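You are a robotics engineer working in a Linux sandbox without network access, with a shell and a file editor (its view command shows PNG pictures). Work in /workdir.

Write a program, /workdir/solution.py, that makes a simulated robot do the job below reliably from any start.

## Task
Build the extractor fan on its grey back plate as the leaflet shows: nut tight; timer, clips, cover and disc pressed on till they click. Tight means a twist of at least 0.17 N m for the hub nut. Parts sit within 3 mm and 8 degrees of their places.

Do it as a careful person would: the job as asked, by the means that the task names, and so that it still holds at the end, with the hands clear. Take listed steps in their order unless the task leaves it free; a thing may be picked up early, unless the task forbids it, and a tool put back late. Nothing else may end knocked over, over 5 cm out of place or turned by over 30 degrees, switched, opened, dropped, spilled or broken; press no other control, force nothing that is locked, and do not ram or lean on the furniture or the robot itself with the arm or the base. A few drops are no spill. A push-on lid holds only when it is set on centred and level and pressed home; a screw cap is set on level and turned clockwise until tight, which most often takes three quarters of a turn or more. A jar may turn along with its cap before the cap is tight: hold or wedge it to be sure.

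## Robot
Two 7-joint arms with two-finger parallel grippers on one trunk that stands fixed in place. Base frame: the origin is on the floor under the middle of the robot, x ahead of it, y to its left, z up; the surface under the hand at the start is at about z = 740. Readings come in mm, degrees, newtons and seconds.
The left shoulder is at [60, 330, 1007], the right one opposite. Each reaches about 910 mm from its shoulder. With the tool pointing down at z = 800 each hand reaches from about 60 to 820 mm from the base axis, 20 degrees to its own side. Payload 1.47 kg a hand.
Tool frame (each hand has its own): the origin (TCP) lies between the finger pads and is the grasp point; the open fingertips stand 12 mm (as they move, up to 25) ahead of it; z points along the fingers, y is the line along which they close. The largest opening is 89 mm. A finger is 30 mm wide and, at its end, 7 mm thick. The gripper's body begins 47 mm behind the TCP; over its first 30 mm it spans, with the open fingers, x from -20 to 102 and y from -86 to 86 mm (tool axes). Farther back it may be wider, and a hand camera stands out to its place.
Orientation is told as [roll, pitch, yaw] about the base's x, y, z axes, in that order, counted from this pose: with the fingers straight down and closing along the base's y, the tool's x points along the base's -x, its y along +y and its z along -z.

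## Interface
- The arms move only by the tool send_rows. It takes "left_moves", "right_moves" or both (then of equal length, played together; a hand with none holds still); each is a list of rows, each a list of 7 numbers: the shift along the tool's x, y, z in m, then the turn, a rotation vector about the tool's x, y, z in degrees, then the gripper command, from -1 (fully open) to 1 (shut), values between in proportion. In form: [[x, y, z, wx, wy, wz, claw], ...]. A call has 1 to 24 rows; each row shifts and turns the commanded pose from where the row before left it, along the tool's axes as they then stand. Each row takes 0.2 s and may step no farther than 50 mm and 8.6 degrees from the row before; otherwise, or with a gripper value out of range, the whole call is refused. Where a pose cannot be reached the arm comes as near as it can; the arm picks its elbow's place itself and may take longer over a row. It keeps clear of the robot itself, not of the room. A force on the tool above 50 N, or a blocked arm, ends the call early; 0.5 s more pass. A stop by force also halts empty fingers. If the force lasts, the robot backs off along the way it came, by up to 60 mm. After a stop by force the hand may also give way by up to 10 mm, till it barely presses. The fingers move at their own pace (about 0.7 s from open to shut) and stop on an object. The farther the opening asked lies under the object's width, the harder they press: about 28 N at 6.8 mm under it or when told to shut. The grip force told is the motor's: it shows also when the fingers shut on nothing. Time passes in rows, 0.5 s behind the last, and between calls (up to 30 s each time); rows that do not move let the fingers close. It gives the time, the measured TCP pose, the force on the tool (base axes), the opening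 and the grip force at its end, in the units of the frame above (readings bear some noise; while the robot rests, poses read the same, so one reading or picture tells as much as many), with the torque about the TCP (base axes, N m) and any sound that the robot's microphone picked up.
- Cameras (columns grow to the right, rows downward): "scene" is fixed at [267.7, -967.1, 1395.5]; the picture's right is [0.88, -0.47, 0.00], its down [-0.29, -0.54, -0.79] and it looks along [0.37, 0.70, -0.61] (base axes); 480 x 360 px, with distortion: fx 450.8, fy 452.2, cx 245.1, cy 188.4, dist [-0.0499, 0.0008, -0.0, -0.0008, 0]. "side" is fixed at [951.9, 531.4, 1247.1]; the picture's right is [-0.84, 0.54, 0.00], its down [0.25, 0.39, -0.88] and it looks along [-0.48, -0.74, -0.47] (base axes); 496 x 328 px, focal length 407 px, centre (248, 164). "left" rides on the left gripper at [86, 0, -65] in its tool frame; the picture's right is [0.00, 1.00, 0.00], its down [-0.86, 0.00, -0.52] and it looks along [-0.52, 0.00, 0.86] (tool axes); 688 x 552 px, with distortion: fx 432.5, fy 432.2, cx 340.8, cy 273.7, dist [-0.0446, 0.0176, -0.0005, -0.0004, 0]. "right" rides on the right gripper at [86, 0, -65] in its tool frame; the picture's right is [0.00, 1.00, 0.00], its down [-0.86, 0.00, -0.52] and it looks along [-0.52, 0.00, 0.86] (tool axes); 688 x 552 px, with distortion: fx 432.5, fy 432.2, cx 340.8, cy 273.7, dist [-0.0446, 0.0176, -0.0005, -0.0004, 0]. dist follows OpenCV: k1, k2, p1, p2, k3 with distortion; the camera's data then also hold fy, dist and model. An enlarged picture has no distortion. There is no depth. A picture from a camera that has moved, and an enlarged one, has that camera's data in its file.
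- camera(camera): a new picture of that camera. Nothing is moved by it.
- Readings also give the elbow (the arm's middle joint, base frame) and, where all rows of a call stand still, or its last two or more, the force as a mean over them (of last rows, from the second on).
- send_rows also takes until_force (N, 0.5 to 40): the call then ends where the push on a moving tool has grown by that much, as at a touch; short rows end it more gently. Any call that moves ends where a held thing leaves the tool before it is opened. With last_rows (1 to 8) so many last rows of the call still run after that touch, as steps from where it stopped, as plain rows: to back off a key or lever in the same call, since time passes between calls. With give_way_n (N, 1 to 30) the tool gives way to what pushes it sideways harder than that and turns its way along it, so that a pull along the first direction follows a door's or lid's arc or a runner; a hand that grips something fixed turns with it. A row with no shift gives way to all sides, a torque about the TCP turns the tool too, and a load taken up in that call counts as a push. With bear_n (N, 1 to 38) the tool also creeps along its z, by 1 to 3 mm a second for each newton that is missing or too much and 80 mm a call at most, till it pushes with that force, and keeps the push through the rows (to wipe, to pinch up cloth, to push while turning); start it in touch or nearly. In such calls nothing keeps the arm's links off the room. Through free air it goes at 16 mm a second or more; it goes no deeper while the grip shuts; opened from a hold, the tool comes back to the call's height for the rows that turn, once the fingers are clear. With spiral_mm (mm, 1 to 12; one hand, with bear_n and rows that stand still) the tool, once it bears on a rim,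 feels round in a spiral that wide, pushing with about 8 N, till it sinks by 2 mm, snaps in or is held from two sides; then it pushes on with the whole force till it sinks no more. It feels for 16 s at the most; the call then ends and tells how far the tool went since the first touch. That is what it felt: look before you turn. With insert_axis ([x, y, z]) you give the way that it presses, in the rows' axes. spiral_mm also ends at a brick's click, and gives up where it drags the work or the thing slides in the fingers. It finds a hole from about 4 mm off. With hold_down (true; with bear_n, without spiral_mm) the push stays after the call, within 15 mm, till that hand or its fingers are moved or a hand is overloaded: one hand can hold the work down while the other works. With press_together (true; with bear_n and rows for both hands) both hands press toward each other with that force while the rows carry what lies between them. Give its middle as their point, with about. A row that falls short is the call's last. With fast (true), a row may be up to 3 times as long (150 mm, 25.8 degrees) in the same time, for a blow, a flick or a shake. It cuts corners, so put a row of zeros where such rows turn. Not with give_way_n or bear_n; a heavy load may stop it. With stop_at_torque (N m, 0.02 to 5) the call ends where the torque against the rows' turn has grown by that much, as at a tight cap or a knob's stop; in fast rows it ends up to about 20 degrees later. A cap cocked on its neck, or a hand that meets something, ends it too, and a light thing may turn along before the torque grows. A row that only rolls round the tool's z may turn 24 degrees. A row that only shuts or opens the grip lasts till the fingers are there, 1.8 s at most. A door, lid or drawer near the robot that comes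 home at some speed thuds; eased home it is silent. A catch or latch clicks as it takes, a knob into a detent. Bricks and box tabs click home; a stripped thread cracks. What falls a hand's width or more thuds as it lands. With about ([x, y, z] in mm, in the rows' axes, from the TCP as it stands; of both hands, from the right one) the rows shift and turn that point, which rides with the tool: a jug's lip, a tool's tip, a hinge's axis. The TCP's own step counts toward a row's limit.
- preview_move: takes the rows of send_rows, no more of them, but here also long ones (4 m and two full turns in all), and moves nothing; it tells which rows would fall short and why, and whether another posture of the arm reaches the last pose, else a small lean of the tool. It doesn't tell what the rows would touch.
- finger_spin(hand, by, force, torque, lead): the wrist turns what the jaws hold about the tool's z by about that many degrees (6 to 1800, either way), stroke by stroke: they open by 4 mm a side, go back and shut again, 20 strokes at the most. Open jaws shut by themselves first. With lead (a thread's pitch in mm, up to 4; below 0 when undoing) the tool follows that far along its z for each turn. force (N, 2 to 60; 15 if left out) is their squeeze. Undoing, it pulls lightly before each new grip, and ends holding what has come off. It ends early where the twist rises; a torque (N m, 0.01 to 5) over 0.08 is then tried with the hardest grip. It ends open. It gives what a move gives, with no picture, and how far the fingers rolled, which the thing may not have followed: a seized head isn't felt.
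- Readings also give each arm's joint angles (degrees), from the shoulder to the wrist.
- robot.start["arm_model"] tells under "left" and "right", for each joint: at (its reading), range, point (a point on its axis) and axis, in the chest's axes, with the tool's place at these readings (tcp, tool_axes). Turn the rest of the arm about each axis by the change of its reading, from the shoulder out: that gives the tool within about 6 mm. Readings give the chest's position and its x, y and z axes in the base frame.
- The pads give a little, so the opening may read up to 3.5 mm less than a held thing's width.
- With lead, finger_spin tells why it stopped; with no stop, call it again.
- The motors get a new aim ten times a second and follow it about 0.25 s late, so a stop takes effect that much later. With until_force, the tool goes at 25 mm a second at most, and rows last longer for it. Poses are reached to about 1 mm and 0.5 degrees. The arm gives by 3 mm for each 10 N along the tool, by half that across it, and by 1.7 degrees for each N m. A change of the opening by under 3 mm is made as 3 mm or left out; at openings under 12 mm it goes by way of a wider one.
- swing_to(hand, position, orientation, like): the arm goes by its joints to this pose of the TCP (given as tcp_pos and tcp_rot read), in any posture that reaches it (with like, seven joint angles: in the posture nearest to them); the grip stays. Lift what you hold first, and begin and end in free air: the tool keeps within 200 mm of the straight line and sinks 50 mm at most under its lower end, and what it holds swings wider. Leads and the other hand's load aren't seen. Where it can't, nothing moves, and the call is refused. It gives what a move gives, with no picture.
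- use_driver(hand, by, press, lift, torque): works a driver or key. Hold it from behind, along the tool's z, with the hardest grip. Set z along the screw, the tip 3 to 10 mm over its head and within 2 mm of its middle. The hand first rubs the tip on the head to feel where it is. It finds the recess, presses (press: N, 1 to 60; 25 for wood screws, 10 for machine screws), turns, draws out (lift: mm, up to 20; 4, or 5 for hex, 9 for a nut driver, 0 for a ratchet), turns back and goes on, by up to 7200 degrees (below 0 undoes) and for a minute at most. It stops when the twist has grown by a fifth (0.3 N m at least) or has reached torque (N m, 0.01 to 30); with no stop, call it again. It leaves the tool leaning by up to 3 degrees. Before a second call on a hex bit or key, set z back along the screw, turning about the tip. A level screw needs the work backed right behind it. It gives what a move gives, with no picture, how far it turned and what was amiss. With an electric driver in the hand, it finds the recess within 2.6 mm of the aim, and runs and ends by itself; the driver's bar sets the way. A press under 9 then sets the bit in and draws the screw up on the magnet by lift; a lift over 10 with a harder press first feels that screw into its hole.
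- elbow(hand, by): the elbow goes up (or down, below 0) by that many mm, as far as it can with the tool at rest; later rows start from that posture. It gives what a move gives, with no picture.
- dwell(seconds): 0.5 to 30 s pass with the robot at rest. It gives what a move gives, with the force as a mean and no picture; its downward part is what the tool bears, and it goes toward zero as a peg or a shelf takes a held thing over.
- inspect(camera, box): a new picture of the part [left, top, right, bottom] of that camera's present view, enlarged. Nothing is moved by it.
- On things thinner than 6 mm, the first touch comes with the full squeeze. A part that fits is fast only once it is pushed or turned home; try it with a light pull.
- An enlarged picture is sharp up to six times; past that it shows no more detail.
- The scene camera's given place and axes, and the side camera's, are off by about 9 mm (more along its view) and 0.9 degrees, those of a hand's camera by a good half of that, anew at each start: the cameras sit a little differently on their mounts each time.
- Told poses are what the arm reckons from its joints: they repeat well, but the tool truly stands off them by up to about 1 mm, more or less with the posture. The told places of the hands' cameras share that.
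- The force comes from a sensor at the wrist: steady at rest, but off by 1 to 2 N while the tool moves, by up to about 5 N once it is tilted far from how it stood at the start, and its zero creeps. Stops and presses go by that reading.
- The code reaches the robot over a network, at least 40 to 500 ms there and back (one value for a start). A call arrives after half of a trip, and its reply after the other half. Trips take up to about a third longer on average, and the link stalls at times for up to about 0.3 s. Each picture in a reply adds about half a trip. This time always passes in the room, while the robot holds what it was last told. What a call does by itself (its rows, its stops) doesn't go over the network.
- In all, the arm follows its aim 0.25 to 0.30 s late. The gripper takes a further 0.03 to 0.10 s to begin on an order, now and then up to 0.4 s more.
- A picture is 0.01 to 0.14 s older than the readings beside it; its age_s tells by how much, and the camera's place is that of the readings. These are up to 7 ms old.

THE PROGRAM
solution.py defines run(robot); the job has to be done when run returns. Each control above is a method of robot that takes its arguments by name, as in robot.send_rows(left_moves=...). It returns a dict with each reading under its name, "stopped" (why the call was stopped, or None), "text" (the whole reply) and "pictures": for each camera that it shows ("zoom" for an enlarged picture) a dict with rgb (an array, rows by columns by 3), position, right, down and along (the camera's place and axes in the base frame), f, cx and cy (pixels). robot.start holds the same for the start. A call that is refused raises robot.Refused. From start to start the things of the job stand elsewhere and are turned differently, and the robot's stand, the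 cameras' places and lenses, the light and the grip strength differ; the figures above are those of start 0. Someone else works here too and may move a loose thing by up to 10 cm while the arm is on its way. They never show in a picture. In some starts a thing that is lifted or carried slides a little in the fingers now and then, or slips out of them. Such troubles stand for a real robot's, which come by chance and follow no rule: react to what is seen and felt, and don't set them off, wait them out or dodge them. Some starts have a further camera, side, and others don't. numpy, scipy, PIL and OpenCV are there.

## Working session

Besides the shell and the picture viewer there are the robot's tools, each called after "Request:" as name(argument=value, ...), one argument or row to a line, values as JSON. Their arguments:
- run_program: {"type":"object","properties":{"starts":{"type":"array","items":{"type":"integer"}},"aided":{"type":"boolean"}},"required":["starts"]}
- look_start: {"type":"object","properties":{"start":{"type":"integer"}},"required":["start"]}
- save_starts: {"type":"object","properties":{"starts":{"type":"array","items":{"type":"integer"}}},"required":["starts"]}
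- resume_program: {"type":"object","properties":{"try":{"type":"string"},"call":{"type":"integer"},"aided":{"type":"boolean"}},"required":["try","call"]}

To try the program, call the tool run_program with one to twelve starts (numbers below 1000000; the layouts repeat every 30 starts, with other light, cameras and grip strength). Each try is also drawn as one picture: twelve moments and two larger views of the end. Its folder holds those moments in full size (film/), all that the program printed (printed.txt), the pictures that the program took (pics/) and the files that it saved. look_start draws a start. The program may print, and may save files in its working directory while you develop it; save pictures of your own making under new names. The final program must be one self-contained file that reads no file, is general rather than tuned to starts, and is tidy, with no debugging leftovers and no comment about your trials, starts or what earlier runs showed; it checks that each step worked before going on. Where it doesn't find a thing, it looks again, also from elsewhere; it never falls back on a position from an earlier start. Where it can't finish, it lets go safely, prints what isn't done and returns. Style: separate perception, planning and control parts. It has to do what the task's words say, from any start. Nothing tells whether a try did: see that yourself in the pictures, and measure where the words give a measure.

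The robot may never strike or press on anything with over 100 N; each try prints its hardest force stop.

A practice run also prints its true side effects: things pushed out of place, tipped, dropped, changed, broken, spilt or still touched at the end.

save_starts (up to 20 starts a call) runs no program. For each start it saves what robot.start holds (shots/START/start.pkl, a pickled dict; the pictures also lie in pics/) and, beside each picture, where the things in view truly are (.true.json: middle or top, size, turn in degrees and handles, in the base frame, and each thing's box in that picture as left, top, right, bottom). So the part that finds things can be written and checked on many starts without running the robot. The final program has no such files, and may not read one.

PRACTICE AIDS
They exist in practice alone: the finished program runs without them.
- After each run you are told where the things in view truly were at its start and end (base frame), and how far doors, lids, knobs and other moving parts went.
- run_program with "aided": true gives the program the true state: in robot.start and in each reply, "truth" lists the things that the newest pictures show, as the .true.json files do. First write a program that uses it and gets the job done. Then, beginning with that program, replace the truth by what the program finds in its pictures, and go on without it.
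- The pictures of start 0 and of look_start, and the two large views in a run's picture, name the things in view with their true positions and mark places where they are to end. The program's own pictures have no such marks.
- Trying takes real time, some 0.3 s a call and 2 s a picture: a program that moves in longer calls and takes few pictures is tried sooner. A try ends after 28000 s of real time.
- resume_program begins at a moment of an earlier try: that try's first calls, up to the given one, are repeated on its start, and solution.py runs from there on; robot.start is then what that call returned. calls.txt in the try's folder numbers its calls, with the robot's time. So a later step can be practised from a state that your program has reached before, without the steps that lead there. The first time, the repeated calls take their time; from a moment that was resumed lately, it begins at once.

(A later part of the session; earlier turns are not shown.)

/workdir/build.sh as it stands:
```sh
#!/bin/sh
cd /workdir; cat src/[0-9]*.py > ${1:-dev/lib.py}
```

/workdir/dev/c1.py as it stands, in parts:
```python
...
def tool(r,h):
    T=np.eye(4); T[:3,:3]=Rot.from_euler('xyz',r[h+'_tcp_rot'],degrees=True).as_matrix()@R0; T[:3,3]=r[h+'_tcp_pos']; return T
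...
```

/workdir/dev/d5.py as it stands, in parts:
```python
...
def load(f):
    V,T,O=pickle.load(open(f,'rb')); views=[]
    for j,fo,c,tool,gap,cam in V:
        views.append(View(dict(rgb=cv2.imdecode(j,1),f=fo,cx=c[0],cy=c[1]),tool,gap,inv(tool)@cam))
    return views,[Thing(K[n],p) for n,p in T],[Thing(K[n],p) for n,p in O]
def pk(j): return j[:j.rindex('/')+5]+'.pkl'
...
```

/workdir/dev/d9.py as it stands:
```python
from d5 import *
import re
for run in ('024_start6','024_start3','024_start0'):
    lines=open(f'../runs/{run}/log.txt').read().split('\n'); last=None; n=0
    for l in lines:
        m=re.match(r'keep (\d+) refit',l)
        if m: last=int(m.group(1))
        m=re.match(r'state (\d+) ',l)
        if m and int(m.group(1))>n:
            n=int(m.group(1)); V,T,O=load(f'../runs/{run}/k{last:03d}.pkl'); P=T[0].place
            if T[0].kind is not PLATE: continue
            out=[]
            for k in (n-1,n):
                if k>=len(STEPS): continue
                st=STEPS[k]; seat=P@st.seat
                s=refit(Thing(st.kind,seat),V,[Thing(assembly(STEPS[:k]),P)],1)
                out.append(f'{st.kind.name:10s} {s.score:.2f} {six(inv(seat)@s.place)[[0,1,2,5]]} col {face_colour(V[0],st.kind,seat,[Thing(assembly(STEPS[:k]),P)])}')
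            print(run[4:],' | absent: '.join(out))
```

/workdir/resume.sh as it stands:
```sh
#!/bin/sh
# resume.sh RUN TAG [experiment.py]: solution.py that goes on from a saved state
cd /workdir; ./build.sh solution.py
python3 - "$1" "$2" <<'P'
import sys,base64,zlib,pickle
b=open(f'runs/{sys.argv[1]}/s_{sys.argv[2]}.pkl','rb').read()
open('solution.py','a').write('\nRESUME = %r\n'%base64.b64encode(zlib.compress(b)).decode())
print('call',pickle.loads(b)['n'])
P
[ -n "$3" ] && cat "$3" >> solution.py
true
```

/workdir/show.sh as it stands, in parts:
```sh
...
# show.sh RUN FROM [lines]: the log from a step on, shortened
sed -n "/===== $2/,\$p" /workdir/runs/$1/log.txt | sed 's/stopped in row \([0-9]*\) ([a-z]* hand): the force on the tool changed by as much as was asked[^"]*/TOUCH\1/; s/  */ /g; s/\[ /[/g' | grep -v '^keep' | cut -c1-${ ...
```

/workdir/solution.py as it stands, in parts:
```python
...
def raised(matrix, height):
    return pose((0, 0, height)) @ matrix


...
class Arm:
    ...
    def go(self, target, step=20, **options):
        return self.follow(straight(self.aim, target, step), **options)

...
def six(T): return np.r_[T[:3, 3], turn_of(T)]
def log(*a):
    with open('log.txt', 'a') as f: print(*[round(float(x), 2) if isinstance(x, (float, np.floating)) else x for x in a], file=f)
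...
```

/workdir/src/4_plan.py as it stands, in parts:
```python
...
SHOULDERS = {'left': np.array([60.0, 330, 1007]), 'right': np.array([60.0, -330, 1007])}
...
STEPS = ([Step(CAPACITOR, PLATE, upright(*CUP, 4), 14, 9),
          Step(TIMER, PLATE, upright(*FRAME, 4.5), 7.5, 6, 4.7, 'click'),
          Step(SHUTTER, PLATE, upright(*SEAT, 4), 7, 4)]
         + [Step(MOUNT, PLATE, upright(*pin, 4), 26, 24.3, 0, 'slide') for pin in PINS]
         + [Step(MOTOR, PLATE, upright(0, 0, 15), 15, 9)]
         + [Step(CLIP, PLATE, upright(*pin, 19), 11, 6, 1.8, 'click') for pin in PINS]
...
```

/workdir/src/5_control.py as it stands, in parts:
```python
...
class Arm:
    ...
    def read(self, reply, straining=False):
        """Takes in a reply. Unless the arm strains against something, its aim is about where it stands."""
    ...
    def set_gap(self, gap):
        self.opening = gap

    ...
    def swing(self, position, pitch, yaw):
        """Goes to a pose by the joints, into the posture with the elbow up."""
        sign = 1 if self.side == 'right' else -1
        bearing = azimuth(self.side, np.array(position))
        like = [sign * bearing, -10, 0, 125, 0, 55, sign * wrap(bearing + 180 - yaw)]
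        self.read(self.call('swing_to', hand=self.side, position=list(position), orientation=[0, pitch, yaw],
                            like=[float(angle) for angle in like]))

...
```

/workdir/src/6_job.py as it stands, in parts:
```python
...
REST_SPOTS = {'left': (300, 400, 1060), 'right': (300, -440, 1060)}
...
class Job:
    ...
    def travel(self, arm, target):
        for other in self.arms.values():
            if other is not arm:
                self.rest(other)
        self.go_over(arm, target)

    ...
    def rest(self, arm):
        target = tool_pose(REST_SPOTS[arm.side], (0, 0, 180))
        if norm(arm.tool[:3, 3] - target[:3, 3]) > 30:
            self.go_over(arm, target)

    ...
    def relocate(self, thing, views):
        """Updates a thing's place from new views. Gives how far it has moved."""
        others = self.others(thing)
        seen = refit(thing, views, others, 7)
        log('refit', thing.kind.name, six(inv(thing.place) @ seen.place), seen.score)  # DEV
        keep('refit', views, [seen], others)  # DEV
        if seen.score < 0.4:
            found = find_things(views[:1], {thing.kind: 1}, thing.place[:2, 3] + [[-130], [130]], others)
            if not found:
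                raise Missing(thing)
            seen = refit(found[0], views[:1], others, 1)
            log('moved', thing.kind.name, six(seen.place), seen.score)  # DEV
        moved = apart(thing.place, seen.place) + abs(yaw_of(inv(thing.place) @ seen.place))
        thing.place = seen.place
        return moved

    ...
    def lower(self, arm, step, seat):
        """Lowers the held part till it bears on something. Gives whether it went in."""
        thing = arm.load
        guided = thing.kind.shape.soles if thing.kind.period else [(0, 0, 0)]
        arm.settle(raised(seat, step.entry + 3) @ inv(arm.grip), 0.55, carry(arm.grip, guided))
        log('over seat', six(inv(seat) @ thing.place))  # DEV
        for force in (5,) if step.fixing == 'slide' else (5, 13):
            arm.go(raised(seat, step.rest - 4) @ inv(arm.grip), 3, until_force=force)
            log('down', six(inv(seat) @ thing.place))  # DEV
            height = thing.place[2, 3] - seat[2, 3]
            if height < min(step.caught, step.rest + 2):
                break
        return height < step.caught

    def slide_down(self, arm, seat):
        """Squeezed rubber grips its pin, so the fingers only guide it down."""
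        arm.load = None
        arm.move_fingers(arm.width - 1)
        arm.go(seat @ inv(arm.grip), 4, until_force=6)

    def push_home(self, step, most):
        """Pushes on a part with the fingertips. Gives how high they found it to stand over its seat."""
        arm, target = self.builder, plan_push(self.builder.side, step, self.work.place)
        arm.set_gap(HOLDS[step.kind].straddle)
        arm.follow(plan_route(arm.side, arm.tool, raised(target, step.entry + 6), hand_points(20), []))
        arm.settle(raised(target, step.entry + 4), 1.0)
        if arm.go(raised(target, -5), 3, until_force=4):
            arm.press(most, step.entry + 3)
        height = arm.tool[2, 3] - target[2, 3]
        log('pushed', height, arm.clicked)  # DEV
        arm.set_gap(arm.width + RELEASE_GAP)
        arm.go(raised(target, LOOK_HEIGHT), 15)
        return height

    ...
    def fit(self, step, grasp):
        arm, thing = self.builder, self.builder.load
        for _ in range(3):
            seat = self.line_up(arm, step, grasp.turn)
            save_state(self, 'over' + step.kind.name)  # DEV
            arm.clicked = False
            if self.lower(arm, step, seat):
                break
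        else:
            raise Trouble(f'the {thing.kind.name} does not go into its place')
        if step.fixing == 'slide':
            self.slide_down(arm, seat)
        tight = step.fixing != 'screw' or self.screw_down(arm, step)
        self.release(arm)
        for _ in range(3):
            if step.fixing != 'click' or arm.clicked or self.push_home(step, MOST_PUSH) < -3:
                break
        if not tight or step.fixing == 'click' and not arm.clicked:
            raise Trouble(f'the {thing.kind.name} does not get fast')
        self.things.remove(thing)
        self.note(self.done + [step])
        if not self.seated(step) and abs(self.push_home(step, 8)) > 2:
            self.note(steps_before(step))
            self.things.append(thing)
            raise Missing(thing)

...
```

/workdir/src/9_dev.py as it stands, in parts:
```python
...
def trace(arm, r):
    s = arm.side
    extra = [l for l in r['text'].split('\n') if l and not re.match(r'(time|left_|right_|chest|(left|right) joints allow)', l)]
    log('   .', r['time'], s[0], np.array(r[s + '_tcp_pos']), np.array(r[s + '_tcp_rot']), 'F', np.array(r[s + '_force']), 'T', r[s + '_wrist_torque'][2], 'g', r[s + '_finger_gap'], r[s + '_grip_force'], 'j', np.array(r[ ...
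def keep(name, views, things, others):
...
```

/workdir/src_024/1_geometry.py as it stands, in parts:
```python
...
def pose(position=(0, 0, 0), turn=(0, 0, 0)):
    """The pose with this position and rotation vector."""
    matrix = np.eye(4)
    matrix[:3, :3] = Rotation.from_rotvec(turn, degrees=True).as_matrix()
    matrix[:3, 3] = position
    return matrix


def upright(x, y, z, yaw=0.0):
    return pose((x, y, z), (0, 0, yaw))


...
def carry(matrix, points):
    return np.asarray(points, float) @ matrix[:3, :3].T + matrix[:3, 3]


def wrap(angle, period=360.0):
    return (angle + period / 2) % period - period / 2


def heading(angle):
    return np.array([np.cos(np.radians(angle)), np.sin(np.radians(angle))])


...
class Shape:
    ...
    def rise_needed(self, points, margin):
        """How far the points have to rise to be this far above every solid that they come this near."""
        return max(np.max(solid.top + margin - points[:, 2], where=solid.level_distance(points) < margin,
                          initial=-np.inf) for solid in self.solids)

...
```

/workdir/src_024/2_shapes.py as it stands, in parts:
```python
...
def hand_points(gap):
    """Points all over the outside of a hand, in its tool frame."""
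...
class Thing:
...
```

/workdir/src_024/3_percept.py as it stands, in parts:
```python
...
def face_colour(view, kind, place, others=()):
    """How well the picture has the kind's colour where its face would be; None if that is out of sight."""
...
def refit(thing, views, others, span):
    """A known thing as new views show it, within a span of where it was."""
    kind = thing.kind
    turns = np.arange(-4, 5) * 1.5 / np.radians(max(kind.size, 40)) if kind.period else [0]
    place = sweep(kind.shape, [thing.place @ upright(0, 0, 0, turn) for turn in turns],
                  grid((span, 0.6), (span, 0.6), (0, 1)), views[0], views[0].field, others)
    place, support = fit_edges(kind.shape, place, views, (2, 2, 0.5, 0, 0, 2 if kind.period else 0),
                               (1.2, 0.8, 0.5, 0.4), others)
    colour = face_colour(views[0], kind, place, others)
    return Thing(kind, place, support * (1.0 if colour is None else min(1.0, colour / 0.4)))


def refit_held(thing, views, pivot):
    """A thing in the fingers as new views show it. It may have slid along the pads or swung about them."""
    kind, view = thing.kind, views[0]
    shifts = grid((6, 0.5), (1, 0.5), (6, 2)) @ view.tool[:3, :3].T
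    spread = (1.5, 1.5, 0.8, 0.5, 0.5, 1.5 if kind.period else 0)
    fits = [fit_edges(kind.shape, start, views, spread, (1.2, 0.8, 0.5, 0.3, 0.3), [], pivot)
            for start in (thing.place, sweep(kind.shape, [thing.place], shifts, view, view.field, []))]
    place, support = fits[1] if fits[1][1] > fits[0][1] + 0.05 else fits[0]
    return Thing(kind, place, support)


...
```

View /workdir/pics/m.png

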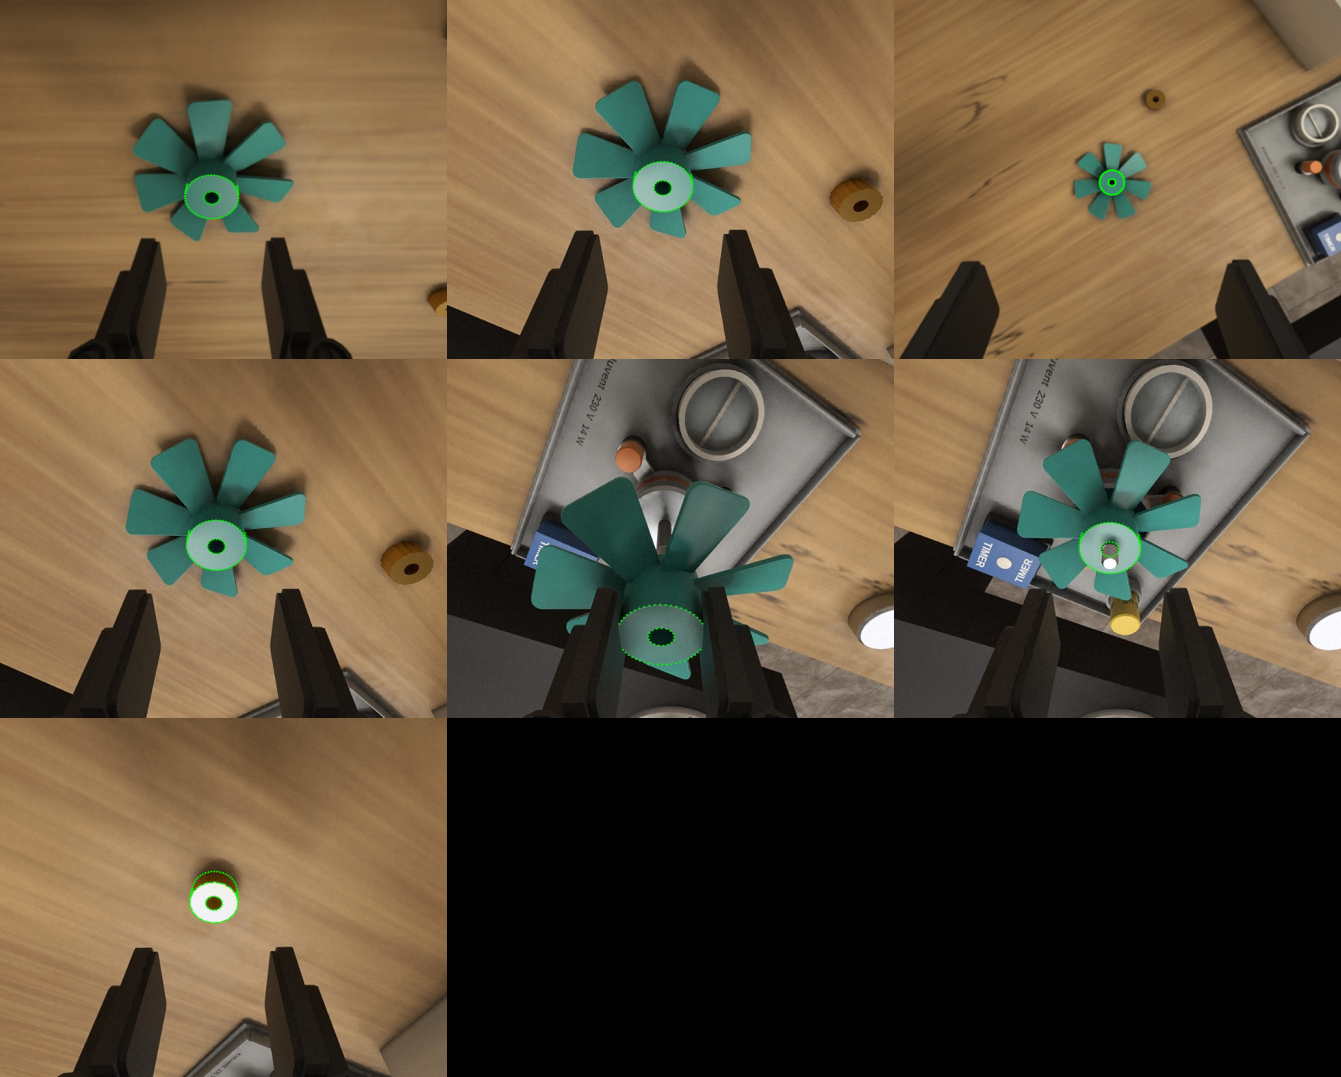

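```bash
cd /workdir && python3 - <<'E'
def sub(f,a,b,c=1):
    s=open(f).read(); assert a in s,(f,a); open(f,'w').write(s.replace(a,b,c))
sub('src/3_percept.py',"""    colour = face_colour(views[0], kind, place, others)
    return Thing(kind, place, support * (1.0 if colour is None else min(1.0, colour / 0.4)))
""","""    return Thing(kind, place, support)
""")
E
./build.sh; cat > dev/d11.py <<'E'
from d5 import *
import collections
rng=np.random.default_rng(0); pos=collections.defaultdict(list); neg=collections.defaultdict(list)
for j in sorted(glob.glob('../runs/02[45]*/k*_refit_*.jpg')):
    if 'plate' in j: continue
    V,T,O=load(pk(j)); t=T[0]
    if len(pos[t.kind.name])>7: continue
    pos[t.kind.name].append(refit(t,V,O,7).score)
    for d in ((0,60),(0,-60),(50,0)):
        p=pose((*(V[0].tool[:3,:3]@(d[0],d[1],0))[:2],0))@t.place
        neg[t.kind.name].append(refit(Thing(t.kind,p),V[:1],O,7).score)
for k in pos: print(k,np.sort(pos[k]),'neg',np.sort(neg[k])[-4:])
E
cd dev; python3 d11.py; python3 d9.py | sed 's/col [0-9eNone.-]*//g; s/\[[^]]*\]//g' | awk '{print $2,$3,$6,$7}' | tr '\n' ';'
```

```text
capacitor [0.74 0.74 0.76 0.77] neg [0.14 0.17 0.17 0.19]
timer [0.09 0.88 0.89 0.9  0.9  0.91 0.91 0.92] neg [0.27 0.29 0.32 0.34]
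shutter [0.79 0.8  0.83 0.84 0.85] neg [0.1  0.1  0.1  0.11]
mount [0.87 0.89 0.89 0.9  0.91 0.91 0.91 0.92] neg [0.17 0.18 0.27 0.88]
motor [0.74 0.76 0.78] neg [0.18 0.18 0.18 0.19]
clip [0.72 0.72 0.73 0.73 0.73 0.75 0.75 0.76] neg [0.25 0.26 0.26 0.37]
impeller [0.85 0.88 0.92 0.92] neg [0.15 0.17 0.2  0.23]
nut [0.75 0.76 0.76 0.76 0.77 0.77 0.78] neg [0.11 0.12 0.12 0.12]
cover [0.68] neg [0.22 0.25 0.31]
disc [0.78] neg [0.09 0.13 0.15]
capacitor 0.71 timer 0.00;timer 0.72 shutter 0.00;shutter 0.89 mount 0.23;mount 0.89 mount 0.15;mount 0.86 mount 0.00;mount 0.87 motor 0.14;motor 0.63 clip 0.38;clip 0.66 clip 0.25;clip 0.70 clip 0.00;clip 0.69 impeller 0.20;impeller 0.86 nut 0.12;nut 0.79 cover 0.14;cover 0.65 disc 0.28;capacitor 0.72 timer 0.25;timer 0.83 shutter 0.16;shutter 0.87 mount 0.00;mount 0.81 mount 0.00;mount 0.86 mount 0.17;mount 0.84 motor 0.14;motor 0.74 clip 0.25;capacitor 0.72 timer 0.58;timer 0.81 shutter 0.13;shutter 0.85 mount 0.04;
```

```bash
cd /workdir && python3 - <<'E'
def sub(f,a,b,c=1):
    s=open(f).read(); assert a in s,(f,a); open(f,'w').write(s.replace(a,b,c))
J='src/6_job.py'
sub(J,"        if seen.score < 0.4:\n","        if seen.score < (0.4 if thing is self.work else 0.5):\n")
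s=open(J).read()
a=s.index('    def slide_down'); b=s.index('    def push_home')
s=s[:a]+s[b:]
s=s.replace("""        if step.fixing == 'slide':
            self.slide_down(arm, seat)
""","")
s=s.replace("""                break
        return height < step.caught
""","""                break
        if step.fixing == 'slide' and 2 < height < step.caught:
            arm.go(raised(arm.aim, -min(height, 12)), 3, straining=True)
            log('slid', six(inv(seat) @ thing.place))  # DEV
        return height < step.caught
""")
s=s.replace('''        """Lowers the held part till it bears on something. Gives whether it went in."""
''','''        """Lowers the held part till it bears on something. Gives whether it went in.

        Squeezed rubber grips its pin: it is only pushed well onto it, and slides down when it is let go.
        """
''')
open(J,'w').write(s)
E
./resume.sh 025_start10 11_346; grep -c . solution.py
```

```text
call 346
1277
```

```bash
cd /workdir && ./build.sh solution.py
```

```text
(no output)
```

Request:
run_program(
  starts=[10,2,4,5,7,8],
)

```text
start 10: the program ran to its end; ended at 821 s after 548 calls; force stops 0; side effects: none; picture: runs/026_start10/film.png
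truly, at the start (base frame, mm): fan back plate middle [368.0, -175.0, 755.0], turned 179.0 degrees; motor mount middle [440.0, -368.0, 745.0], turned 31.0 degrees; motor mount middle [696.0, 26.0, 745.0], turned -52.0 degrees; motor mount middle [308.0, 88.0, 745.0], turned 88.0 degrees; fan motor middle [462.0, 61.0, 773.0], turned 124.0 degrees; impeller middle [681.0, 179.0, 753.0], turned -101.0 degrees; draught shutter middle [530.0, 231.0, 750.0], turned -164.0 degrees; capacitor middle [573.0, -101.0, 760.0], turned 144.0 degrees; push clip middle [399.0, -20.0, 747.0], turned 78.0 degrees; push clip middle [627.0, -31.0, 747.0], turned 175.0 degrees; push clip middle [378.0, 107.0, 747.0], turned 62.0 degrees; hub nut middle [553.0, -20.0, 746.0], turned 145.0 degrees; timer module middle [540.0, 161.0, 752.0], turned 52.0 degrees; grille cover middle [596.0, -282.0, 791.0], turned 7.0 degrees; trim disc middle [345.0, -405.0, 749.0], turned -180.0 degrees
truly, at the end (base frame, mm): fan back plate middle [360.0, -177.0, 755.0], turned 180.0 degrees; motor mount middle [319.0, -178.0, 749.0], turned 173.0 degrees; motor mount middle [380.0, -143.0, 749.0], turned -39.0 degrees; motor mount middle [380.0, -213.0, 749.0], turned 72.0 degrees; fan motor middle [365.0, -169.0, 788.0], turned 59.0 degrees; impeller middle [359.0, -178.0, 796.0], turned -148.0 degrees; draught shutter middle [423.0, -178.0, 754.0], turned 179.0 degrees; capacitor middle [292.0, -227.0, 764.0], turned 140.0 degrees; push clip middle [320.0, -177.0, 766.0], turned 19.0 degrees; push clip middle [380.0, -143.0, 766.0], turned -171.0 degrees; push clip middle [380.0, -212.0, 766.0], turned -56.0 degrees; hub nut middle [360.0, -177.0, 816.0], turned 139.0 degrees; timer module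 middle [290.0, -132.0, 756.0], turned 180.0 degrees; grille cover middle [360.0, -177.0, 795.0], turned 0.0 degrees; trim disc middle [360.0, -177.0, 840.0], turned -129.0 degrees

start 2: the program ran to its end; ended at 187 s after 103 calls; force stops 0; side effects: none; picture: runs/026_start2/film.png
truly, at the start (base frame, mm): fan back plate middle [467.0, -213.0, 755.0], turned 4.0 degrees; motor mount middle [585.0, 137.0, 745.0], turned -56.0 degrees; motor mount middle [499.0, 226.0, 745.0], turned 22.0 degrees; motor mount middle [521.0, -76.0, 745.0], turned 98.0 degrees; fan motor middle [583.0, 21.0, 773.0], turned 148.0 degrees; impeller middle [485.0, 316.0, 753.0], turned 165.0 degrees; draught shutter middle [298.0, 217.0, 750.0], turned 35.0 degrees; capacitor middle [481.0, -60.0, 760.0], turned 122.0 degrees; push clip middle [421.0, 55.0, 747.0], turned -82.0 degrees; push clip middle [557.0, -70.0, 747.0], turned -123.0 degrees; push clip middle [321.0, 153.0, 747.0], turned -100.0 degrees; hub nut middle [393.0, 123.0, 746.0], turned -19.0 degrees; timer module middle [645.0, 183.0, 752.0], turned -168.0 degrees; grille cover middle [609.0, -530.0, 791.0], turned 102.0 degrees; trim disc middle [408.0, -429.0, 749.0], turned 99.0 degrees; leaflet middle [783.0, -41.0, 873.0], turned -92.0 degrees
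truly, at the end (base frame, mm): fan back plate middle [466.0, -212.0, 755.0], turned 4.0 degrees; motor mount middle [585.0, 137.0, 745.0], turned -56.0 degrees; motor mount middle [521.0, -76.0, 745.0], turned 98.0 degrees; fan motor middle [583.0, 21.0, 773.0], turned 148.0 degrees; impeller middle [485.0, 316.0, 753.0], turned 165.0 degrees; draught shutter middle [298.0, 217.0, 750.0], turned 35.0 degrees; capacitor middle [531.0, -158.0, 764.0], turned 111.0 degrees; push clip middle [557.0, -70.0, 747.0], turned -123.0 degrees; timer module middle [539.0, -252.0, 756.0], turned -175.0 degrees; grille cover middle [609.0, -530.0, 791.0], turned 102.0 degrees; trim disc middle [408.0, -429.0, 749.0], turned 99.0 degrees
Stopped: the right hand did not get there: None.
Not done: the shutter.
Not done: the mount.
Not done: the mount.
Not done: the mount.
Not done: the motor.
Not done: the clip.
Not done: the clip.
Not done: the clip.
Not done: the impeller.
Not done: the nut.
Not done: the cover.
Not done: the disc.

start 4: the program ran to its end; ended at 802 s after 458 calls; force stops 0; side effects: none; picture: runs/026_start4/film.png
truly, at the start (base frame, mm): fan back plate middle [489.0, -272.0, 755.0], turned -1.0 degrees; motor mount middle [387.0, -148.0, 745.0], turned 73.0 degrees; motor mount middle [442.0, 307.0, 745.0], turned -130.0 degrees; motor mount middle [387.0, 89.0, 745.0], turned 83.0 degrees; fan motor middle [504.0, -16.0, 773.0], turned 154.0 degrees; impeller middle [533.0, 116.0, 753.0], turned -94.0 degrees; draught shutter middle [305.0, -150.0, 750.0], turned -74.0 degrees; capacitor middle [278.0, 150.0, 760.0], turned 1.0 degrees; push clip middle [653.0, 103.0, 747.0], turned 123.0 degrees; push clip middle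 [380.0, 130.0, 747.0], turned 90.0 degrees; push clip middle [346.0, -14.0, 747.0], turned 144.0 degrees; hub nut middle [241.0, -77.0, 746.0], turned 55.0 degrees; timer module middle [404.0, -87.0, 752.0], turned 62.0 degrees; grille cover middle [602.0, -524.0, 791.0], turned 45.0 degrees; trim disc middle [336.0, -442.0, 749.0], turned 80.0 degrees; leaflet middle [781.0, -141.0, 873.0], turned -95.0 degrees
truly, at the end (base frame, mm): fan back plate middle [486.0, -270.0, 755.0], turned -6.0 degrees; motor mount middle [526.0, -274.0, 749.0], turned -26.0 degrees; motor mount middle [462.0, -302.0, 749.0], turned 85.0 degrees; motor mount middle [470.0, -233.0, 749.0], turned 37.0 degrees; fan motor middle [482.0, -261.0, 788.0], turned 113.0 degrees; impeller middle [485.0, -270.0, 796.0], turned -148.0 degrees; draught shutter middle [425.0, -265.0, 754.0], turned 174.0 degrees; capacitor middle [559.0, -227.0, 764.0], turned -36.0 degrees; push clip middle [470.0, -233.0, 766.0], turned 27.0 degrees; push clip middle [462.0, -302.0, 766.0], turned 99.0 degrees; push clip middle [526.0, -274.0, 766.0], turned 93.0 degrees; hub nut middle [486.0, -270.0, 816.0], turned 2.0 degrees; timer module middle [551.0, -322.0, 756.0], turned 174.0 degrees; grille cover middle [486.0, -270.0, 795.0], turned -6.0 degrees; trim disc middle [486.0, -270.0, 840.0], turned 88.0 degrees

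start 5: the program ran to its end; ended at 114 s after 44 calls; force stops 0; side effects: none; picture: runs/026_start5/film.png
truly, at the start (base frame, mm): fan back plate middle [367.0, -250.0, 755.0], turned -1.0 degrees; motor mount middle [375.0, -379.0, 745.0], turned -165.0 degrees; motor mount middle [555.0, -220.0, 745.0], turned 148.0 degrees; motor mount middle [562.0, -273.0, 745.0], turned -23.0 degrees; fan motor middle [461.0, -39.0, 773.0], turned -62.0 degrees; impeller middle [504.0, 166.0, 753.0], turned 46.0 degrees; draught shutter middle [540.0, -140.0, 750.0], turned 56.0 degrees; capacitor middle [335.0, 165.0, 760.0], turned 94.0 degrees; push clip middle [647.0, -119.0, 747.0], turned -32.0 degrees; push clip middle [568.0, -44.0, 747.0], turned 61.0 degrees; push clip middle [396.0, 108.0, 747.0], turned -108.0 degrees; hub nut middle [233.0, -89.0, 746.0], turned -68.0 degrees; timer module middle [330.0, 91.0, 752.0], turned 28.0 degrees; grille cover middle [584.0, -479.0, 791.0], turned -93.0 degrees; trim disc middle [370.0, -474.0, 749.0], turned 96.0 degrees; leaflet middle [777.0, -125.0, 873.0], turned -89.0 degrees
truly, at the end (base frame, mm): fan back plate middle [367.0, -250.0, 755.0], turned -1.0 degrees; motor mount middle [375.0, -379.0, 745.0], turned -165.0 degrees; motor mount middle [555.0, -220.0, 745.0], turned 148.0 degrees; motor mount middle [562.0, -273.0, 745.0], turned -23.0 degrees; fan motor middle [461.0, -39.0, 773.0], turned -62.0 degrees; impeller middle [504.0, 166.0, 753.0], turned 46.0 degrees; draught shutter middle [540.0, -140.0, 750.0], turned 56.0 degrees; capacitor middle [335.0, 165.0, 760.0], turned 94.0 degrees; push clip middle [647.0, -119.0, 747.0], turned -32.0 degrees; push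 clip middle [568.0, -44.0, 747.0], turned 61.0 degrees; push clip middle [396.0, 108.0, 747.0], turned -108.0 degrees; hub nut middle [233.0, -89.0, 746.0], turned -68.0 degrees; timer module middle [330.0, 91.0, 752.0], turned 28.0 degrees; grille cover middle [584.0, -479.0, 791.0], turned -93.0 degrees; trim disc middle [370.0, -474.0, 749.0], turned 96.0 degrees
Stopped: the right hand did not get there: None.
Not done: the capacitor.
Not done: the timer.
Not done: the shutter.
Not done: the mount.
Not done: the mount.
Not done: the mount.
Not done: the motor.
Not done: the clip.
Not done: the clip.
Not done: the clip.
Not done: the impeller.
Not done: the nut.
Not done: the cover.
Not done: the disc.

start 7: the program ran to its end; ended at 166 s after 74 calls; force stops 0; side effects: none; picture: runs/026_start7/film.png
truly, at the start (base frame, mm): fan back plate middle [557.0, -284.0, 755.0], turned 172.0 degrees; motor mount middle [268.0, 248.0, 745.0], turned -137.0 degrees; motor mount middle [468.0, -149.0, 745.0], turned 152.0 degrees; motor mount middle [424.0, 60.0, 745.0], turned -46.0 degrees; fan motor middle [357.0, -241.0, 773.0], turned -176.0 degrees; impeller middle [451.0, -47.0, 753.0], turned 74.0 degrees; draught shutter middle [263.0, -175.0, 750.0], turned 173.0 degrees; capacitor middle [358.0, -123.0, 760.0], turned -159.0 degrees; push clip middle [265.0, -241.0, 747.0], turned 35.0 degrees; push clip middle [460.0, 175.0, 747.0], turned -47.0 degrees; push clip middle [384.0, 233.0, 747.0], turned -73.0 degrees; hub nut middle [299.0, -92.0, 746.0], turned -177.0 degrees; timer module middle [448.0, 239.0, 752.0], turned -10.0 degrees; grille cover middle [444.0, -557.0, 791.0], turned -65.0 degrees; trim disc middle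 [353.0, -365.0, 749.0], turned -166.0 degrees
truly, at the end (base frame, mm): fan back plate middle [558.0, -283.0, 755.0], turned 172.0 degrees; motor mount middle [268.0, 248.0, 745.0], turned -137.0 degrees; motor mount middle [468.0, -149.0, 745.0], turned 152.0 degrees; motor mount middle [424.0, 60.0, 745.0], turned -46.0 degrees; fan motor middle [357.0, -241.0, 773.0], turned -176.0 degrees; impeller middle [451.0, -47.0, 753.0], turned 74.0 degrees; draught shutter middle [263.0, -175.0, 750.0], turned 173.0 degrees; capacitor middle [485.0, -324.0, 764.0], turned 173.0 degrees; push clip middle [265.0, -241.0, 747.0], turned 35.0 degrees; push clip middle [460.0, 175.0, 747.0], turned -47.0 degrees; push clip middle [384.0, 233.0, 747.0], turned -73.0 degrees; hub nut middle [299.0, -92.0, 746.0], turned -177.0 degrees; timer module middle [448.0, 239.0, 752.0], turned -10.0 degrees; grille cover middle [444.0, -557.0, 791.0], turned -65.0 degrees; trim disc middle [353.0, -365.0, 749.0], turned -166.0 degrees
Stopped: the right hand did not get there: None.
Not done: the timer.
Not done: the shutter.
Not done: the mount.
Not done: the mount.
Not done: the mount.
Not done: the motor.
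Not done: the clip.
Not done: the clip.
Not done: the clip.
Not done: the impeller.
Not done: the nut.
Not done: the cover.
Not done: the disc.

start 8: the program ran to its end; ended at 724 s after 456 calls; force stops 0; side effects: none; picture: runs/026_start8/film.png
truly, at the start (base frame, mm): fan back plate middle [430.0, -176.0, 755.0], turned -83.0 degrees; motor mount middle [278.0, -50.0, 745.0], turned 136.0 degrees; motor mount middle [503.0, -33.0, 745.0], turned 176.0 degrees; motor mount middle [511.0, 48.0, 745.0], turned 109.0 degrees; fan motor middle [609.0, 24.0, 773.0], turned 54.0 degrees; impeller middle [588.0, 207.0, 753.0], turned 115.0 degrees; draught shutter middle [338.0, 6.0, 750.0], turned -170.0 degrees; capacitor middle [280.0, 23.0, 760.0], turned -28.0 degrees; push clip middle [266.0, 115.0, 747.0], turned 8.0 degrees; push clip middle [436.0, 262.0, 747.0], turned 6.0 degrees; push clip middle [451.0, 7.0, 747.0], turned -80.0 degrees; hub nut middle [303.0, 259.0, 746.0], turned 86.0 degrees; timer module middle [400.0, 172.0, 752.0], turned -43.0 degrees; grille cover middle [508.0, -452.0, 791.0], turned -175.0 degrees; trim disc middle [309.0, -352.0, 749.0], turned -126.0 degrees; leaflet middle [802.0, -176.0, 873.0], turned -86.0 degrees
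truly, at the end (base frame, mm): fan back plate middle [428.0, -174.0, 755.0], turned -84.0 degrees; motor mount middle [391.0, -158.0, 749.0], turned 128.0 degrees; fan motor middle [419.0, -170.0, 788.0], turned 154.0 degrees; impeller middle [428.0, -174.0, 796.0], turned 78.0 degrees; draught shutter middle [422.0, -112.0, 754.0], turned -85.0 degrees; capacitor middle [484.0, -236.0, 764.0], turned -90.0 degrees; push clip middle [391.0, -157.0, 766.0], turned -78.0 degrees; push clip middle [432.0, -214.0, 766.0], turned -45.0 degrees; hub nut middle [428.0, -174.0, 816.0], turned 28.0 degrees; timer module middle [390.0, -248.0, 756.0], turned -84.0 degrees; grille cover middle [428.0, -174.0, 795.0], turned -84.0 degrees; trim disc middle [428.0, -174.0, 840.0], turned -120.0 degrees
```

```bash
cd /workdir && ./sm.sh 026 | cut -c1-900; for s in 5 7 2; do echo "--- $s"; grep -n -B4 "did not get there" runs/026_start$s/log.txt | head -7 | sed 's/  */ /g' | cut -c1-420; done
```

```text
## /workdir/runs/026_start10 
 cal0.98 cal0.99 weak-clip0.41 | capac: d-0.6 | timer: d9.1 d8.1 held[0.08, 0.07, 2.14, 0.2, -0.16, -0.16, 0.83] d6.6 d5.4 snap@17 p-0.0 | shutt: fetch-left-t0 d-0.1 | mount: !!the mount has slipped out of the fingers!! | mount: d22.4 | mount: d22.4 | mount: fetch-left-t0 d22.7 | motor: d0.4 | clip: d1.9 snap@29 p-1.6 | clip: d1.8 snap@23 p-1.4 | clip: d1.4 snap@27 p-1.7 refit-back0.21 MOVED | impel: fetch-left-t0 d0.2 | nut: refit-back0.41 d6.7 T0.02 turned2137.93 T0.32 | cover: held[0.75, -0.51, 2.29, 0.02, 0.06, -0.27, 0.5] d9.0 d8.7 d8.9 d8.7 d8.8 d8.7 !!the cover does not go into its place!! | cover: held[-0.47, -0.28, 2.16, 0.1, 0.01, 1.65, 0.73] d1.8 snap@27 p-0.4 | disc: thud stopped in row 7 (ri@1 LEFT !!the disc has slipped out of the fingers!!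 | disc: d0.8 snap@27 p-1.6
## /workdir/runs/026_start2 Stopped: the right hand did not get there: None. Not done: the shutter. Not done: the mount. 
 cal0.99 cal0.98 | capac: d0.2 | timer: fetch-left-t0 d5.8 snap@27 p-0.5 | shutt: !!the right hand did not get there: None!! | shutt: !!the right hand did not get there: None!! | shutt: !!the right hand did not get there: None!! | shutt: !!the right hand did not get there: None!! | shutt: !!the right hand did not get there: None!! | shutt: !!the right hand did not get there: None!!
## /workdir/runs/026_start4 
 cal0.98 cal0.99 | capac: d0.6 | timer: d5.8 snap@20 p-0.2 | shutt: d-0.5 | mount: d22.8 | mount: d22.5 | mount: fetch-left-t0 d22.3 | motor: d0.1 | clip: d2.3 snap@18 p-0.8 refit-back0.24 MOVED | clip: fetch-left-t0 refit-back0.43 d1.5 snap@18 p-1.2 refit-back0.46 | clip: refit-back0.45 d1.9 snap@12 p-0.8 refit-back0.44 | impel: d-0.1 | nut: d7.0 T0.29 turned2157.02 T0.30 refit-back0.35 MOVED | cover: d2.0 snap@25 p-0.1 | disc: d0.5 snap@24 p-1.7
## /workdir/runs/026_start5 Stopped: the right hand did not get there: None. Not done: the capacitor. Not done: the timer. 
 cal0.98 cal0.99 | capac: !!the right hand did not get there: None!! | capac: !!the right hand did not get there: None!! | capac: !!the right hand did not get there: None!! | capac: !!the right hand did not get there: None!! | capac: !!the right hand did not get there: None!! | capac: !!the right hand did not get there: None!!
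## /workdir/runs/026_start7 Stopped: the right hand did not get there: None. Not done: the timer. Not done: the shutter. 
 cal0.99 cal0.99 | capac: !!the fingers missed the capacitor!! | capac: refit-capa0.12 MOVED !!the capacitor has been moved!! | capac: d-0.7 | timer: !!the right hand did not get there: None!! | timer: !!the right hand did not get there: None!! | timer: !!the right hand did not get there: None!! | timer: !!the right hand did not get there: None!! | timer: !!the right hand did not get there: None!! | timer: !!the right hand did not get there: None!!
## /workdir/runs/026_start8 
 cal0.99 cal0.95 | capac: !!the fingers missed the capacitor!! | capac: refit-capa0.10 MOVED !!the capacitor has been moved!! | capac: d-0.4 | timer: d5.7 snap@23 p-1.1 | shutt: d-0.1 | mount: d22.1 | mount: d22.7 | mount: d-0.7 | motor: d0.5 | clip: d1.3 snap@27 p-1.7 | clip: d2.3 snap@29 p-1.1 refit-back0.45 | clip: refit-back0.45 d1.8 snap@19 p-0.9 | impel: fetch-left-t0 d0.4 | nut: d7.3 T0.24 turned2158.57 T0.27 | cover: d1.8 snap@28 p-0.4 | disc: d0.6 snap@29 p-2.2
--- 5
45-state 0 36
46-grasp capacitor 0.49 [ 0. -0. 44.18 -155.88 -90. -0. ] -30
47- . 98.5 r [354.3 110.1 860.5] [ -0.2 2.4 -123. ] F [0.1 0.1 0.1] T 0.0 g 33.9 0.0 j [-110. -44. 29.]
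48- . 99.7 r [346.9 132. 854.1] [ -0.1 1.7 -121.8] F [-0.4 -0.1 -0.2] T 0.0 g 33.9 0.1 j [-92. -71. 41.] right hand out of reach, approached as far as the arm can: row 1 (row 1: joint 1 at its end (1 is at the shoulder); short by 7.0 mm and 0.0 degrees)
49:TROUBLE the right hand did not get there: None
50-===== capacitor
51-state 0 38
--- 7
98-===== timer
99-state 1 67
100-grasp timer 2.02 [ -0. -0. 36.31 -127.28 127.28 0. ] 0
101- . 152.4 r [459. 111.2 833.7] [ 0.1 0.4 -115.1] F [ 0.4 -0.4 -0.1] T -0.01 g 43.2 0.0 j [-92. -76. 20.] right hand out of reach, approached as far as the arm can: row 16 (row 16: joint 1 at its end (1 is at the shoulder); short by 33.0 mm and 4.0 degrees)
102:TROUBLE the right hand did not get there: None
103-===== timer
104-state 1 68
--- 2
133-===== shutter
134-state 2 96
135-grasp shutter 0.58 [ -0. -0. 34.46 -178.46 -23.49 -0. ] 0
136- . 175.2 r [343.4 125.1 832.4] [ 0.1 -0.2 -136. ] F [-0.3 0. -0.2] T 0.02 g 58.1 0.1 j [-90. -75. 56.] right hand out of reach, approached as far as the arm can: row 15 (row 15: joint 1 at its end (1 is at the shoulder); short by 9.0 mm and 1.0 degrees)
137:TROUBLE the right hand did not get there: None
138-===== shutter
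139-state 2 97
```

```bash
cd /workdir && for s in 5 7; do grep " r \[" runs/026_start$s/log.txt | sed 's/  */ /g; s/\[ /[/g; s/F .* j/j/' | cut -c1-100 | awk 'NR<=60' | awk '{k=$4$5; if (NR%2==0 || NR>8) print}' | tail -n +2 | head -34 | cut -c3-; echo; done; python3 - <<'E'
import pickle,glob
d=pickle.load(open(sorted(glob.glob('/workdir/shots/*/start.pkl'))[0],'rb'))
for j in d['arm_model']['right']['joints'] if 'joints' in d['arm_model']['right'] else [d['arm_model']['right']]: print(j)
print({k:v for k,v in d['arm_model']['right'].items() if k!='joints'})
E
ls dev
```

```text
 39.4 r [579.3 -230.9 1086. ] [-0.2 31.6 180. ] j [-10. -14. 21.]
 44.6 r [579.2 -230.8 1085.9] [-0.2 31.5 180. ] j [-10. -14. 21.]
 50.1 r [290. -229.1 1085.8] [-0.1 30.8 179.8] j [6. -11. 34.]
 56.0 r [289.8 -539.4 1085.1] [0. 30.7 180. ] j [-40. -41. -4.]
 57.5 r [289.7 -539.3 1085.1] [0. 30.7 179.9] j [-40. -41. -4.]
 61.7 r [580.1 -540.2 1085.9] [0.3 31.1 -179.9] j [-74. -46. 6.]
 63.3 r [579.9 -540.1 1085.9] [0.3 31.1 -179.9] j [-74. -46. 6.]
 98.5 r [354.3 110.1 860.5] [-0.2 2.4 -123. ] j [-110. -44. 29.]
 99.7 r [346.9 132. 854.1] [-0.1 1.7 -121.8] joint 1 at its end (1 is at the shoulder); short by 7
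 101.5 r [346.4 131.5 853.1] [0. 1.7 -121.9] joint 1 at its end (1 is at the shoulder); short by 1
 103.2 r [346.4 131.5 853.1] [0. 1.7 -121.9] joint 1 at its end (1 is at the shoulder); short by 1
 104.9 r [346.4 131.5 853.1] [0. 1.7 -121.9] joint 1 at its end (1 is at the shoulder); short by 1
 106.5 r [346.4 131.5 853.1] [0. 1.7 -121.9] joint 1 at its end (1 is at the shoulder); short by 1
 108.3 r [346.4 131.5 853.1] [0. 1.7 -121.9] joint 1 at its end (1 is at the shoulder); short by 1
 113.8 r [301.6 -439.6 1060.7] [0. -0.3 180. ] j [-37. -47. 43.]

 42.5 r [580.3 -229.8 1085.2] [0.1 31. -180. ] j [-9. -14. 21.]
 48.0 r [580.3 -229.9 1085.2] [0.1 31. -180. ] j [-9. -14. 21.]
 53.5 r [290.3 -230. 1084.6] [-0.4 31. 179.7] j [6. -10. 33.]
 59.3 r [290.3 -539.5 1085.4] [0.1 30.9 -179.8] j [-40. -40. -4.]
 61.0 r [290.3 -539.4 1085.4] [0.1 31. -179.8] j [-40. -40. -4.]
 65.3 r [580.7 -539.6 1085.4] [0.2 31. -179.6] j [-74. -44. 5.]
 66.9 r [580.5 -539.7 1085.2] [0.2 31. -179.6] j [-74. -44. 5.]
 100.7 r [358.2 -121.7 840.4] [0.1 0. -150.2] j [-65. -24. 23.]
 102.2 r [358.3 -122.1 840.4] [0. 0. -150.2] j [-65. -24. 23.]
 105.2 r [356.9 -122.9 822.8] [0. 0. -150.2] j [-69. -22. 21.]
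 107.8 r [356.6 -122.9 783.3] [0. 0. -149.8] j [-69. 8. -1.]
 109.7 r [356.9 -122.9 783.5] [0. 0.1 -149.8] j [-70. 8. -1.]
 111.6 r [356.9 -122.9 783.5] [0. 0.1 -149.8] j [-70. 8. -1.]
 113.2 r [357.4 -123.4 839.5] [-0.1 0.2 -149.8] j [-62. -23. 22.]
 115.2 r [357.3 -123.3 839.1] [0. 0.1 -149.7] j [-62. -22. 22.]
 116.7 r [357.3 -123.3 839.1] [0. 0.1 -149.7] j [-62. -22. 22.]
 121.0 r [428.6 -181.9 839. ] [-0.2 -0.1 -150.2] j [-81. -15. 3.]
 122.5 r [428.4 -181.8 838.9] [-0.1 -0.1 -150.2] j [-81. -15. 3.]
 125.6 r [428.7 -180.9 822.8] [-0.1 -0.1 -150.2] j [-97. -12. 1.]
 128.2 r [428. -181.5 783.7] [-0.2 0. -150.2] j [-116. -28. 12.]
 129.7 r [427.8 -181.4 783.7] [-0.2 0. -150.2] j [-116. -28. 12.]
 131.4 r [427.8 -181.5 808.1] [-0.1 0. -150.2] j [-106. -18. 5.]
 134.4 r [482.6 -323.1 819.1] [0.1 -0.1 172.2] j [-118. -17. 21.]
 135.8 r [482.1 -323.4 819.4] [0.1 -0.1 172.2] j [-118. -17. 21.]
 138.9 r [482.2 -323.5 805.6] [-0.2 0.9 172.2] j [-121. -21. 24.]
 141.7 r [483.2 -323.3 787.7] [-0.2 0.8 172.3] j [-125. -26. 28.] stopped in row 8 (right hand): t
 143.3 r [483.2 -323.3 787.7] [-0.2 0.8 172.3] j [-125. -26. 28.]
 145.3 r [482.6 -323.7 842.6] [-0.2 0.8 172.2] j [-109. -8. 14.]
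 146.7 r [482.8 -323.7 842.5] [-0.2 0.8 172.2] j [-109. -8. 15.]
 152.4 r [459. 111.2 833.7] [0.1 0.4 -115.1] joint 1 at its end (1 is at the shoulder); short by 3
 154.0 r [458.7 111.5 833.7] [0.2 0.4 -115. ] joint 1 at its end (1 is at the shoulder); short by 
 155.5 r [458.7 111.5 833.7] [0.2 0.4 -115. ] joint 1 at its end (1 is at the shoulder); short by 
 156.9 r [458.7 111.5 833.7] [0.2 0.4 -115. ] joint 1 at its end (1 is at the shoulder); short by 
 158.4 r [458.6 111.5 833.7] [0.2 0.4 -115. ] joint 1 at its end (1 is at the shoulder); short by 

{'at': [-74.29, 47.04, 106.32, 106.14, -44.81, 90.43, -141.71], 'range': [[-175.0, 175.0], [-116.0, 118.0], [-175.0, 175.0], [-3.0, 181.0], [-175.0, 175.0], [-95.0, 178.0], [-175.0, 175.0]], 'point': [[60.0, -330.0, 0.0], [60.0, -330.0, 0.0], [118.1, -536.4, 199.7], [163.8, -513.1, 210.5], [465.4, -342.8, 268.4], [465.4, -342.8, 268.4], [525.1, -295.7, 171.4]], 'axis': [[0.0, 0.0, 1.0], [0.9626, 0.2708, 0.0], [0.1982, -0.7045, 0.6815], [-0.4475, 0.5535, 0.7024], [0.7826, 0.6225, 0.008], [-0.6225, 0.7826, -0.0034], [0.0025, -0.0023, -1.0]], 'slides': [False, False, False, False, False, False, False], 'tcp': [525.5, -296.0, 21.6], 'tool_axes': [[-1.0, -0.0037, -0.0025], [-0.0037, 1.0, -0.0023], [0.0025, -0.0023, -1.0]]}
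{'at': [-74.29, 47.04, 106.32, 106.14, -44.81, 90.43, -141.71], 'range': [[-175.0, 175.0], [-116.0, 118.0], [-175.0, 175.0], [-3.0, 181.0], [-175.0, 175.0], [-95.0, 178.0], [-175.0, 175.0]], 'point': [[60.0, -330.0, 0.0], [60.0, -330.0, 0.0], [118.1, -536.4, 199.7], [163.8, -513.1, 210.5], [465.4, -342.8, 268.4], [465.4, -342.8, 268.4], [525.1, -295.7, 171.4]], 'axis': [[0.0, 0.0, 1.0], [0.9626, 0.2708, 0.0], [0.1982, -0.7045, 0.6815], [-0.4475, 0.5535, 0.7024], [0.7826, 0.6225, 0.008], [-0.6225, 0.7826, -0.0034], [0.0025, -0.0023, -1.0]], 'slides': [False, False, False, False, False, False, False], 'tcp': [525.5, -296.0, 21.6], 'tool_axes': [[-1.0, -0.0037, -0.0025], [-0.0037, 1.0, -0.0023], [0.0025, -0.0023, -1.0]]}
c1.py
c2.py
d1.py
d10.py
d11.py
d2.py
d3.py
d4.py
d5.py
d6.py
d7.py
d8.py
d9.py
e1.py
e2.py
fmounts.pkl
lib.py
m0.py
m1.py
m2.py
m3.py
m4.py
m5.py
m6.py
meas.py
mounts.pkl
plate.par
plate2.par
starts.pkl
```

```bash
cd /workdir && python3 - <<'E'
def sub(f,a,b,c=1):
    s=open(f).read(); assert a in s,(f,a); open(f,'w').write(s.replace(a,b,c))
sub('src/9_dev.py',"np.array(r[s + '_joint angles'])[[2, 4, 6]].round()","np.array(r[s + '_joint angles']).round().astype(int)")
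sub('src/5_control.py',"like = [sign * bearing, -10, 0, 125, 0, 55, sign * wrap(bearing + 180 - yaw)]","like = [sign * bearing - 90, 20, 90, 125, -20, 55, sign * wrap(bearing + 180 - yaw)]")
sub('src/5_control.py',"into the posture with the elbow up.","into the posture with the elbow up and a little outward.")
E
cat > dev/x1.py <<'E'
def experiment(job):
    for side in ('right', 'left'):
        arm = job.arms[side]; s = 1 if side == 'right' else -1
        job.rest(arm); arm.swing(REST_SPOTS[side], 0, 180); arm.set_gap(30)
        def j(tag): print(side[0], tag, np.round(arm.reply[side + '_joint angles']).astype(int), np.round(arm.reply[side + '_elbow']), 'roll %.0f' % arm.roll)
        j('rest')
        for az, r, roll in ((15, 330, 0), (65, 580, 0), (20, 400, 120), (70, 600, -120), (15, 330, -140), (-35, 330, 140), (10, 250, 0), (55, 690, 140), (-25, 600, -140), (15, 400, 0), (72, 500, 100), (15, 330, 0)):
            p = SHOULDERS[side][:2] + r * heading(s * az)
            t = upright(*p, 800, s * az - roll) @ pose(turn=(180, 0, 0))
            t = raised(t, max(0, max(o.kind.shape.rise_needed(carry(inv(o.place), carry(t, hand_points(30))), 20) for o in job.things)))
            try: job.travel(arm, t)
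            except Trouble as e: print(e, arm.reply['text'][-200:])
            j(f'az {az} r {r} z {t[2,3]:.0f}')
    job.done = STEPS
E
./resume.sh 026_start5 0_36 dev/x1.py
```

```text
call 36
```

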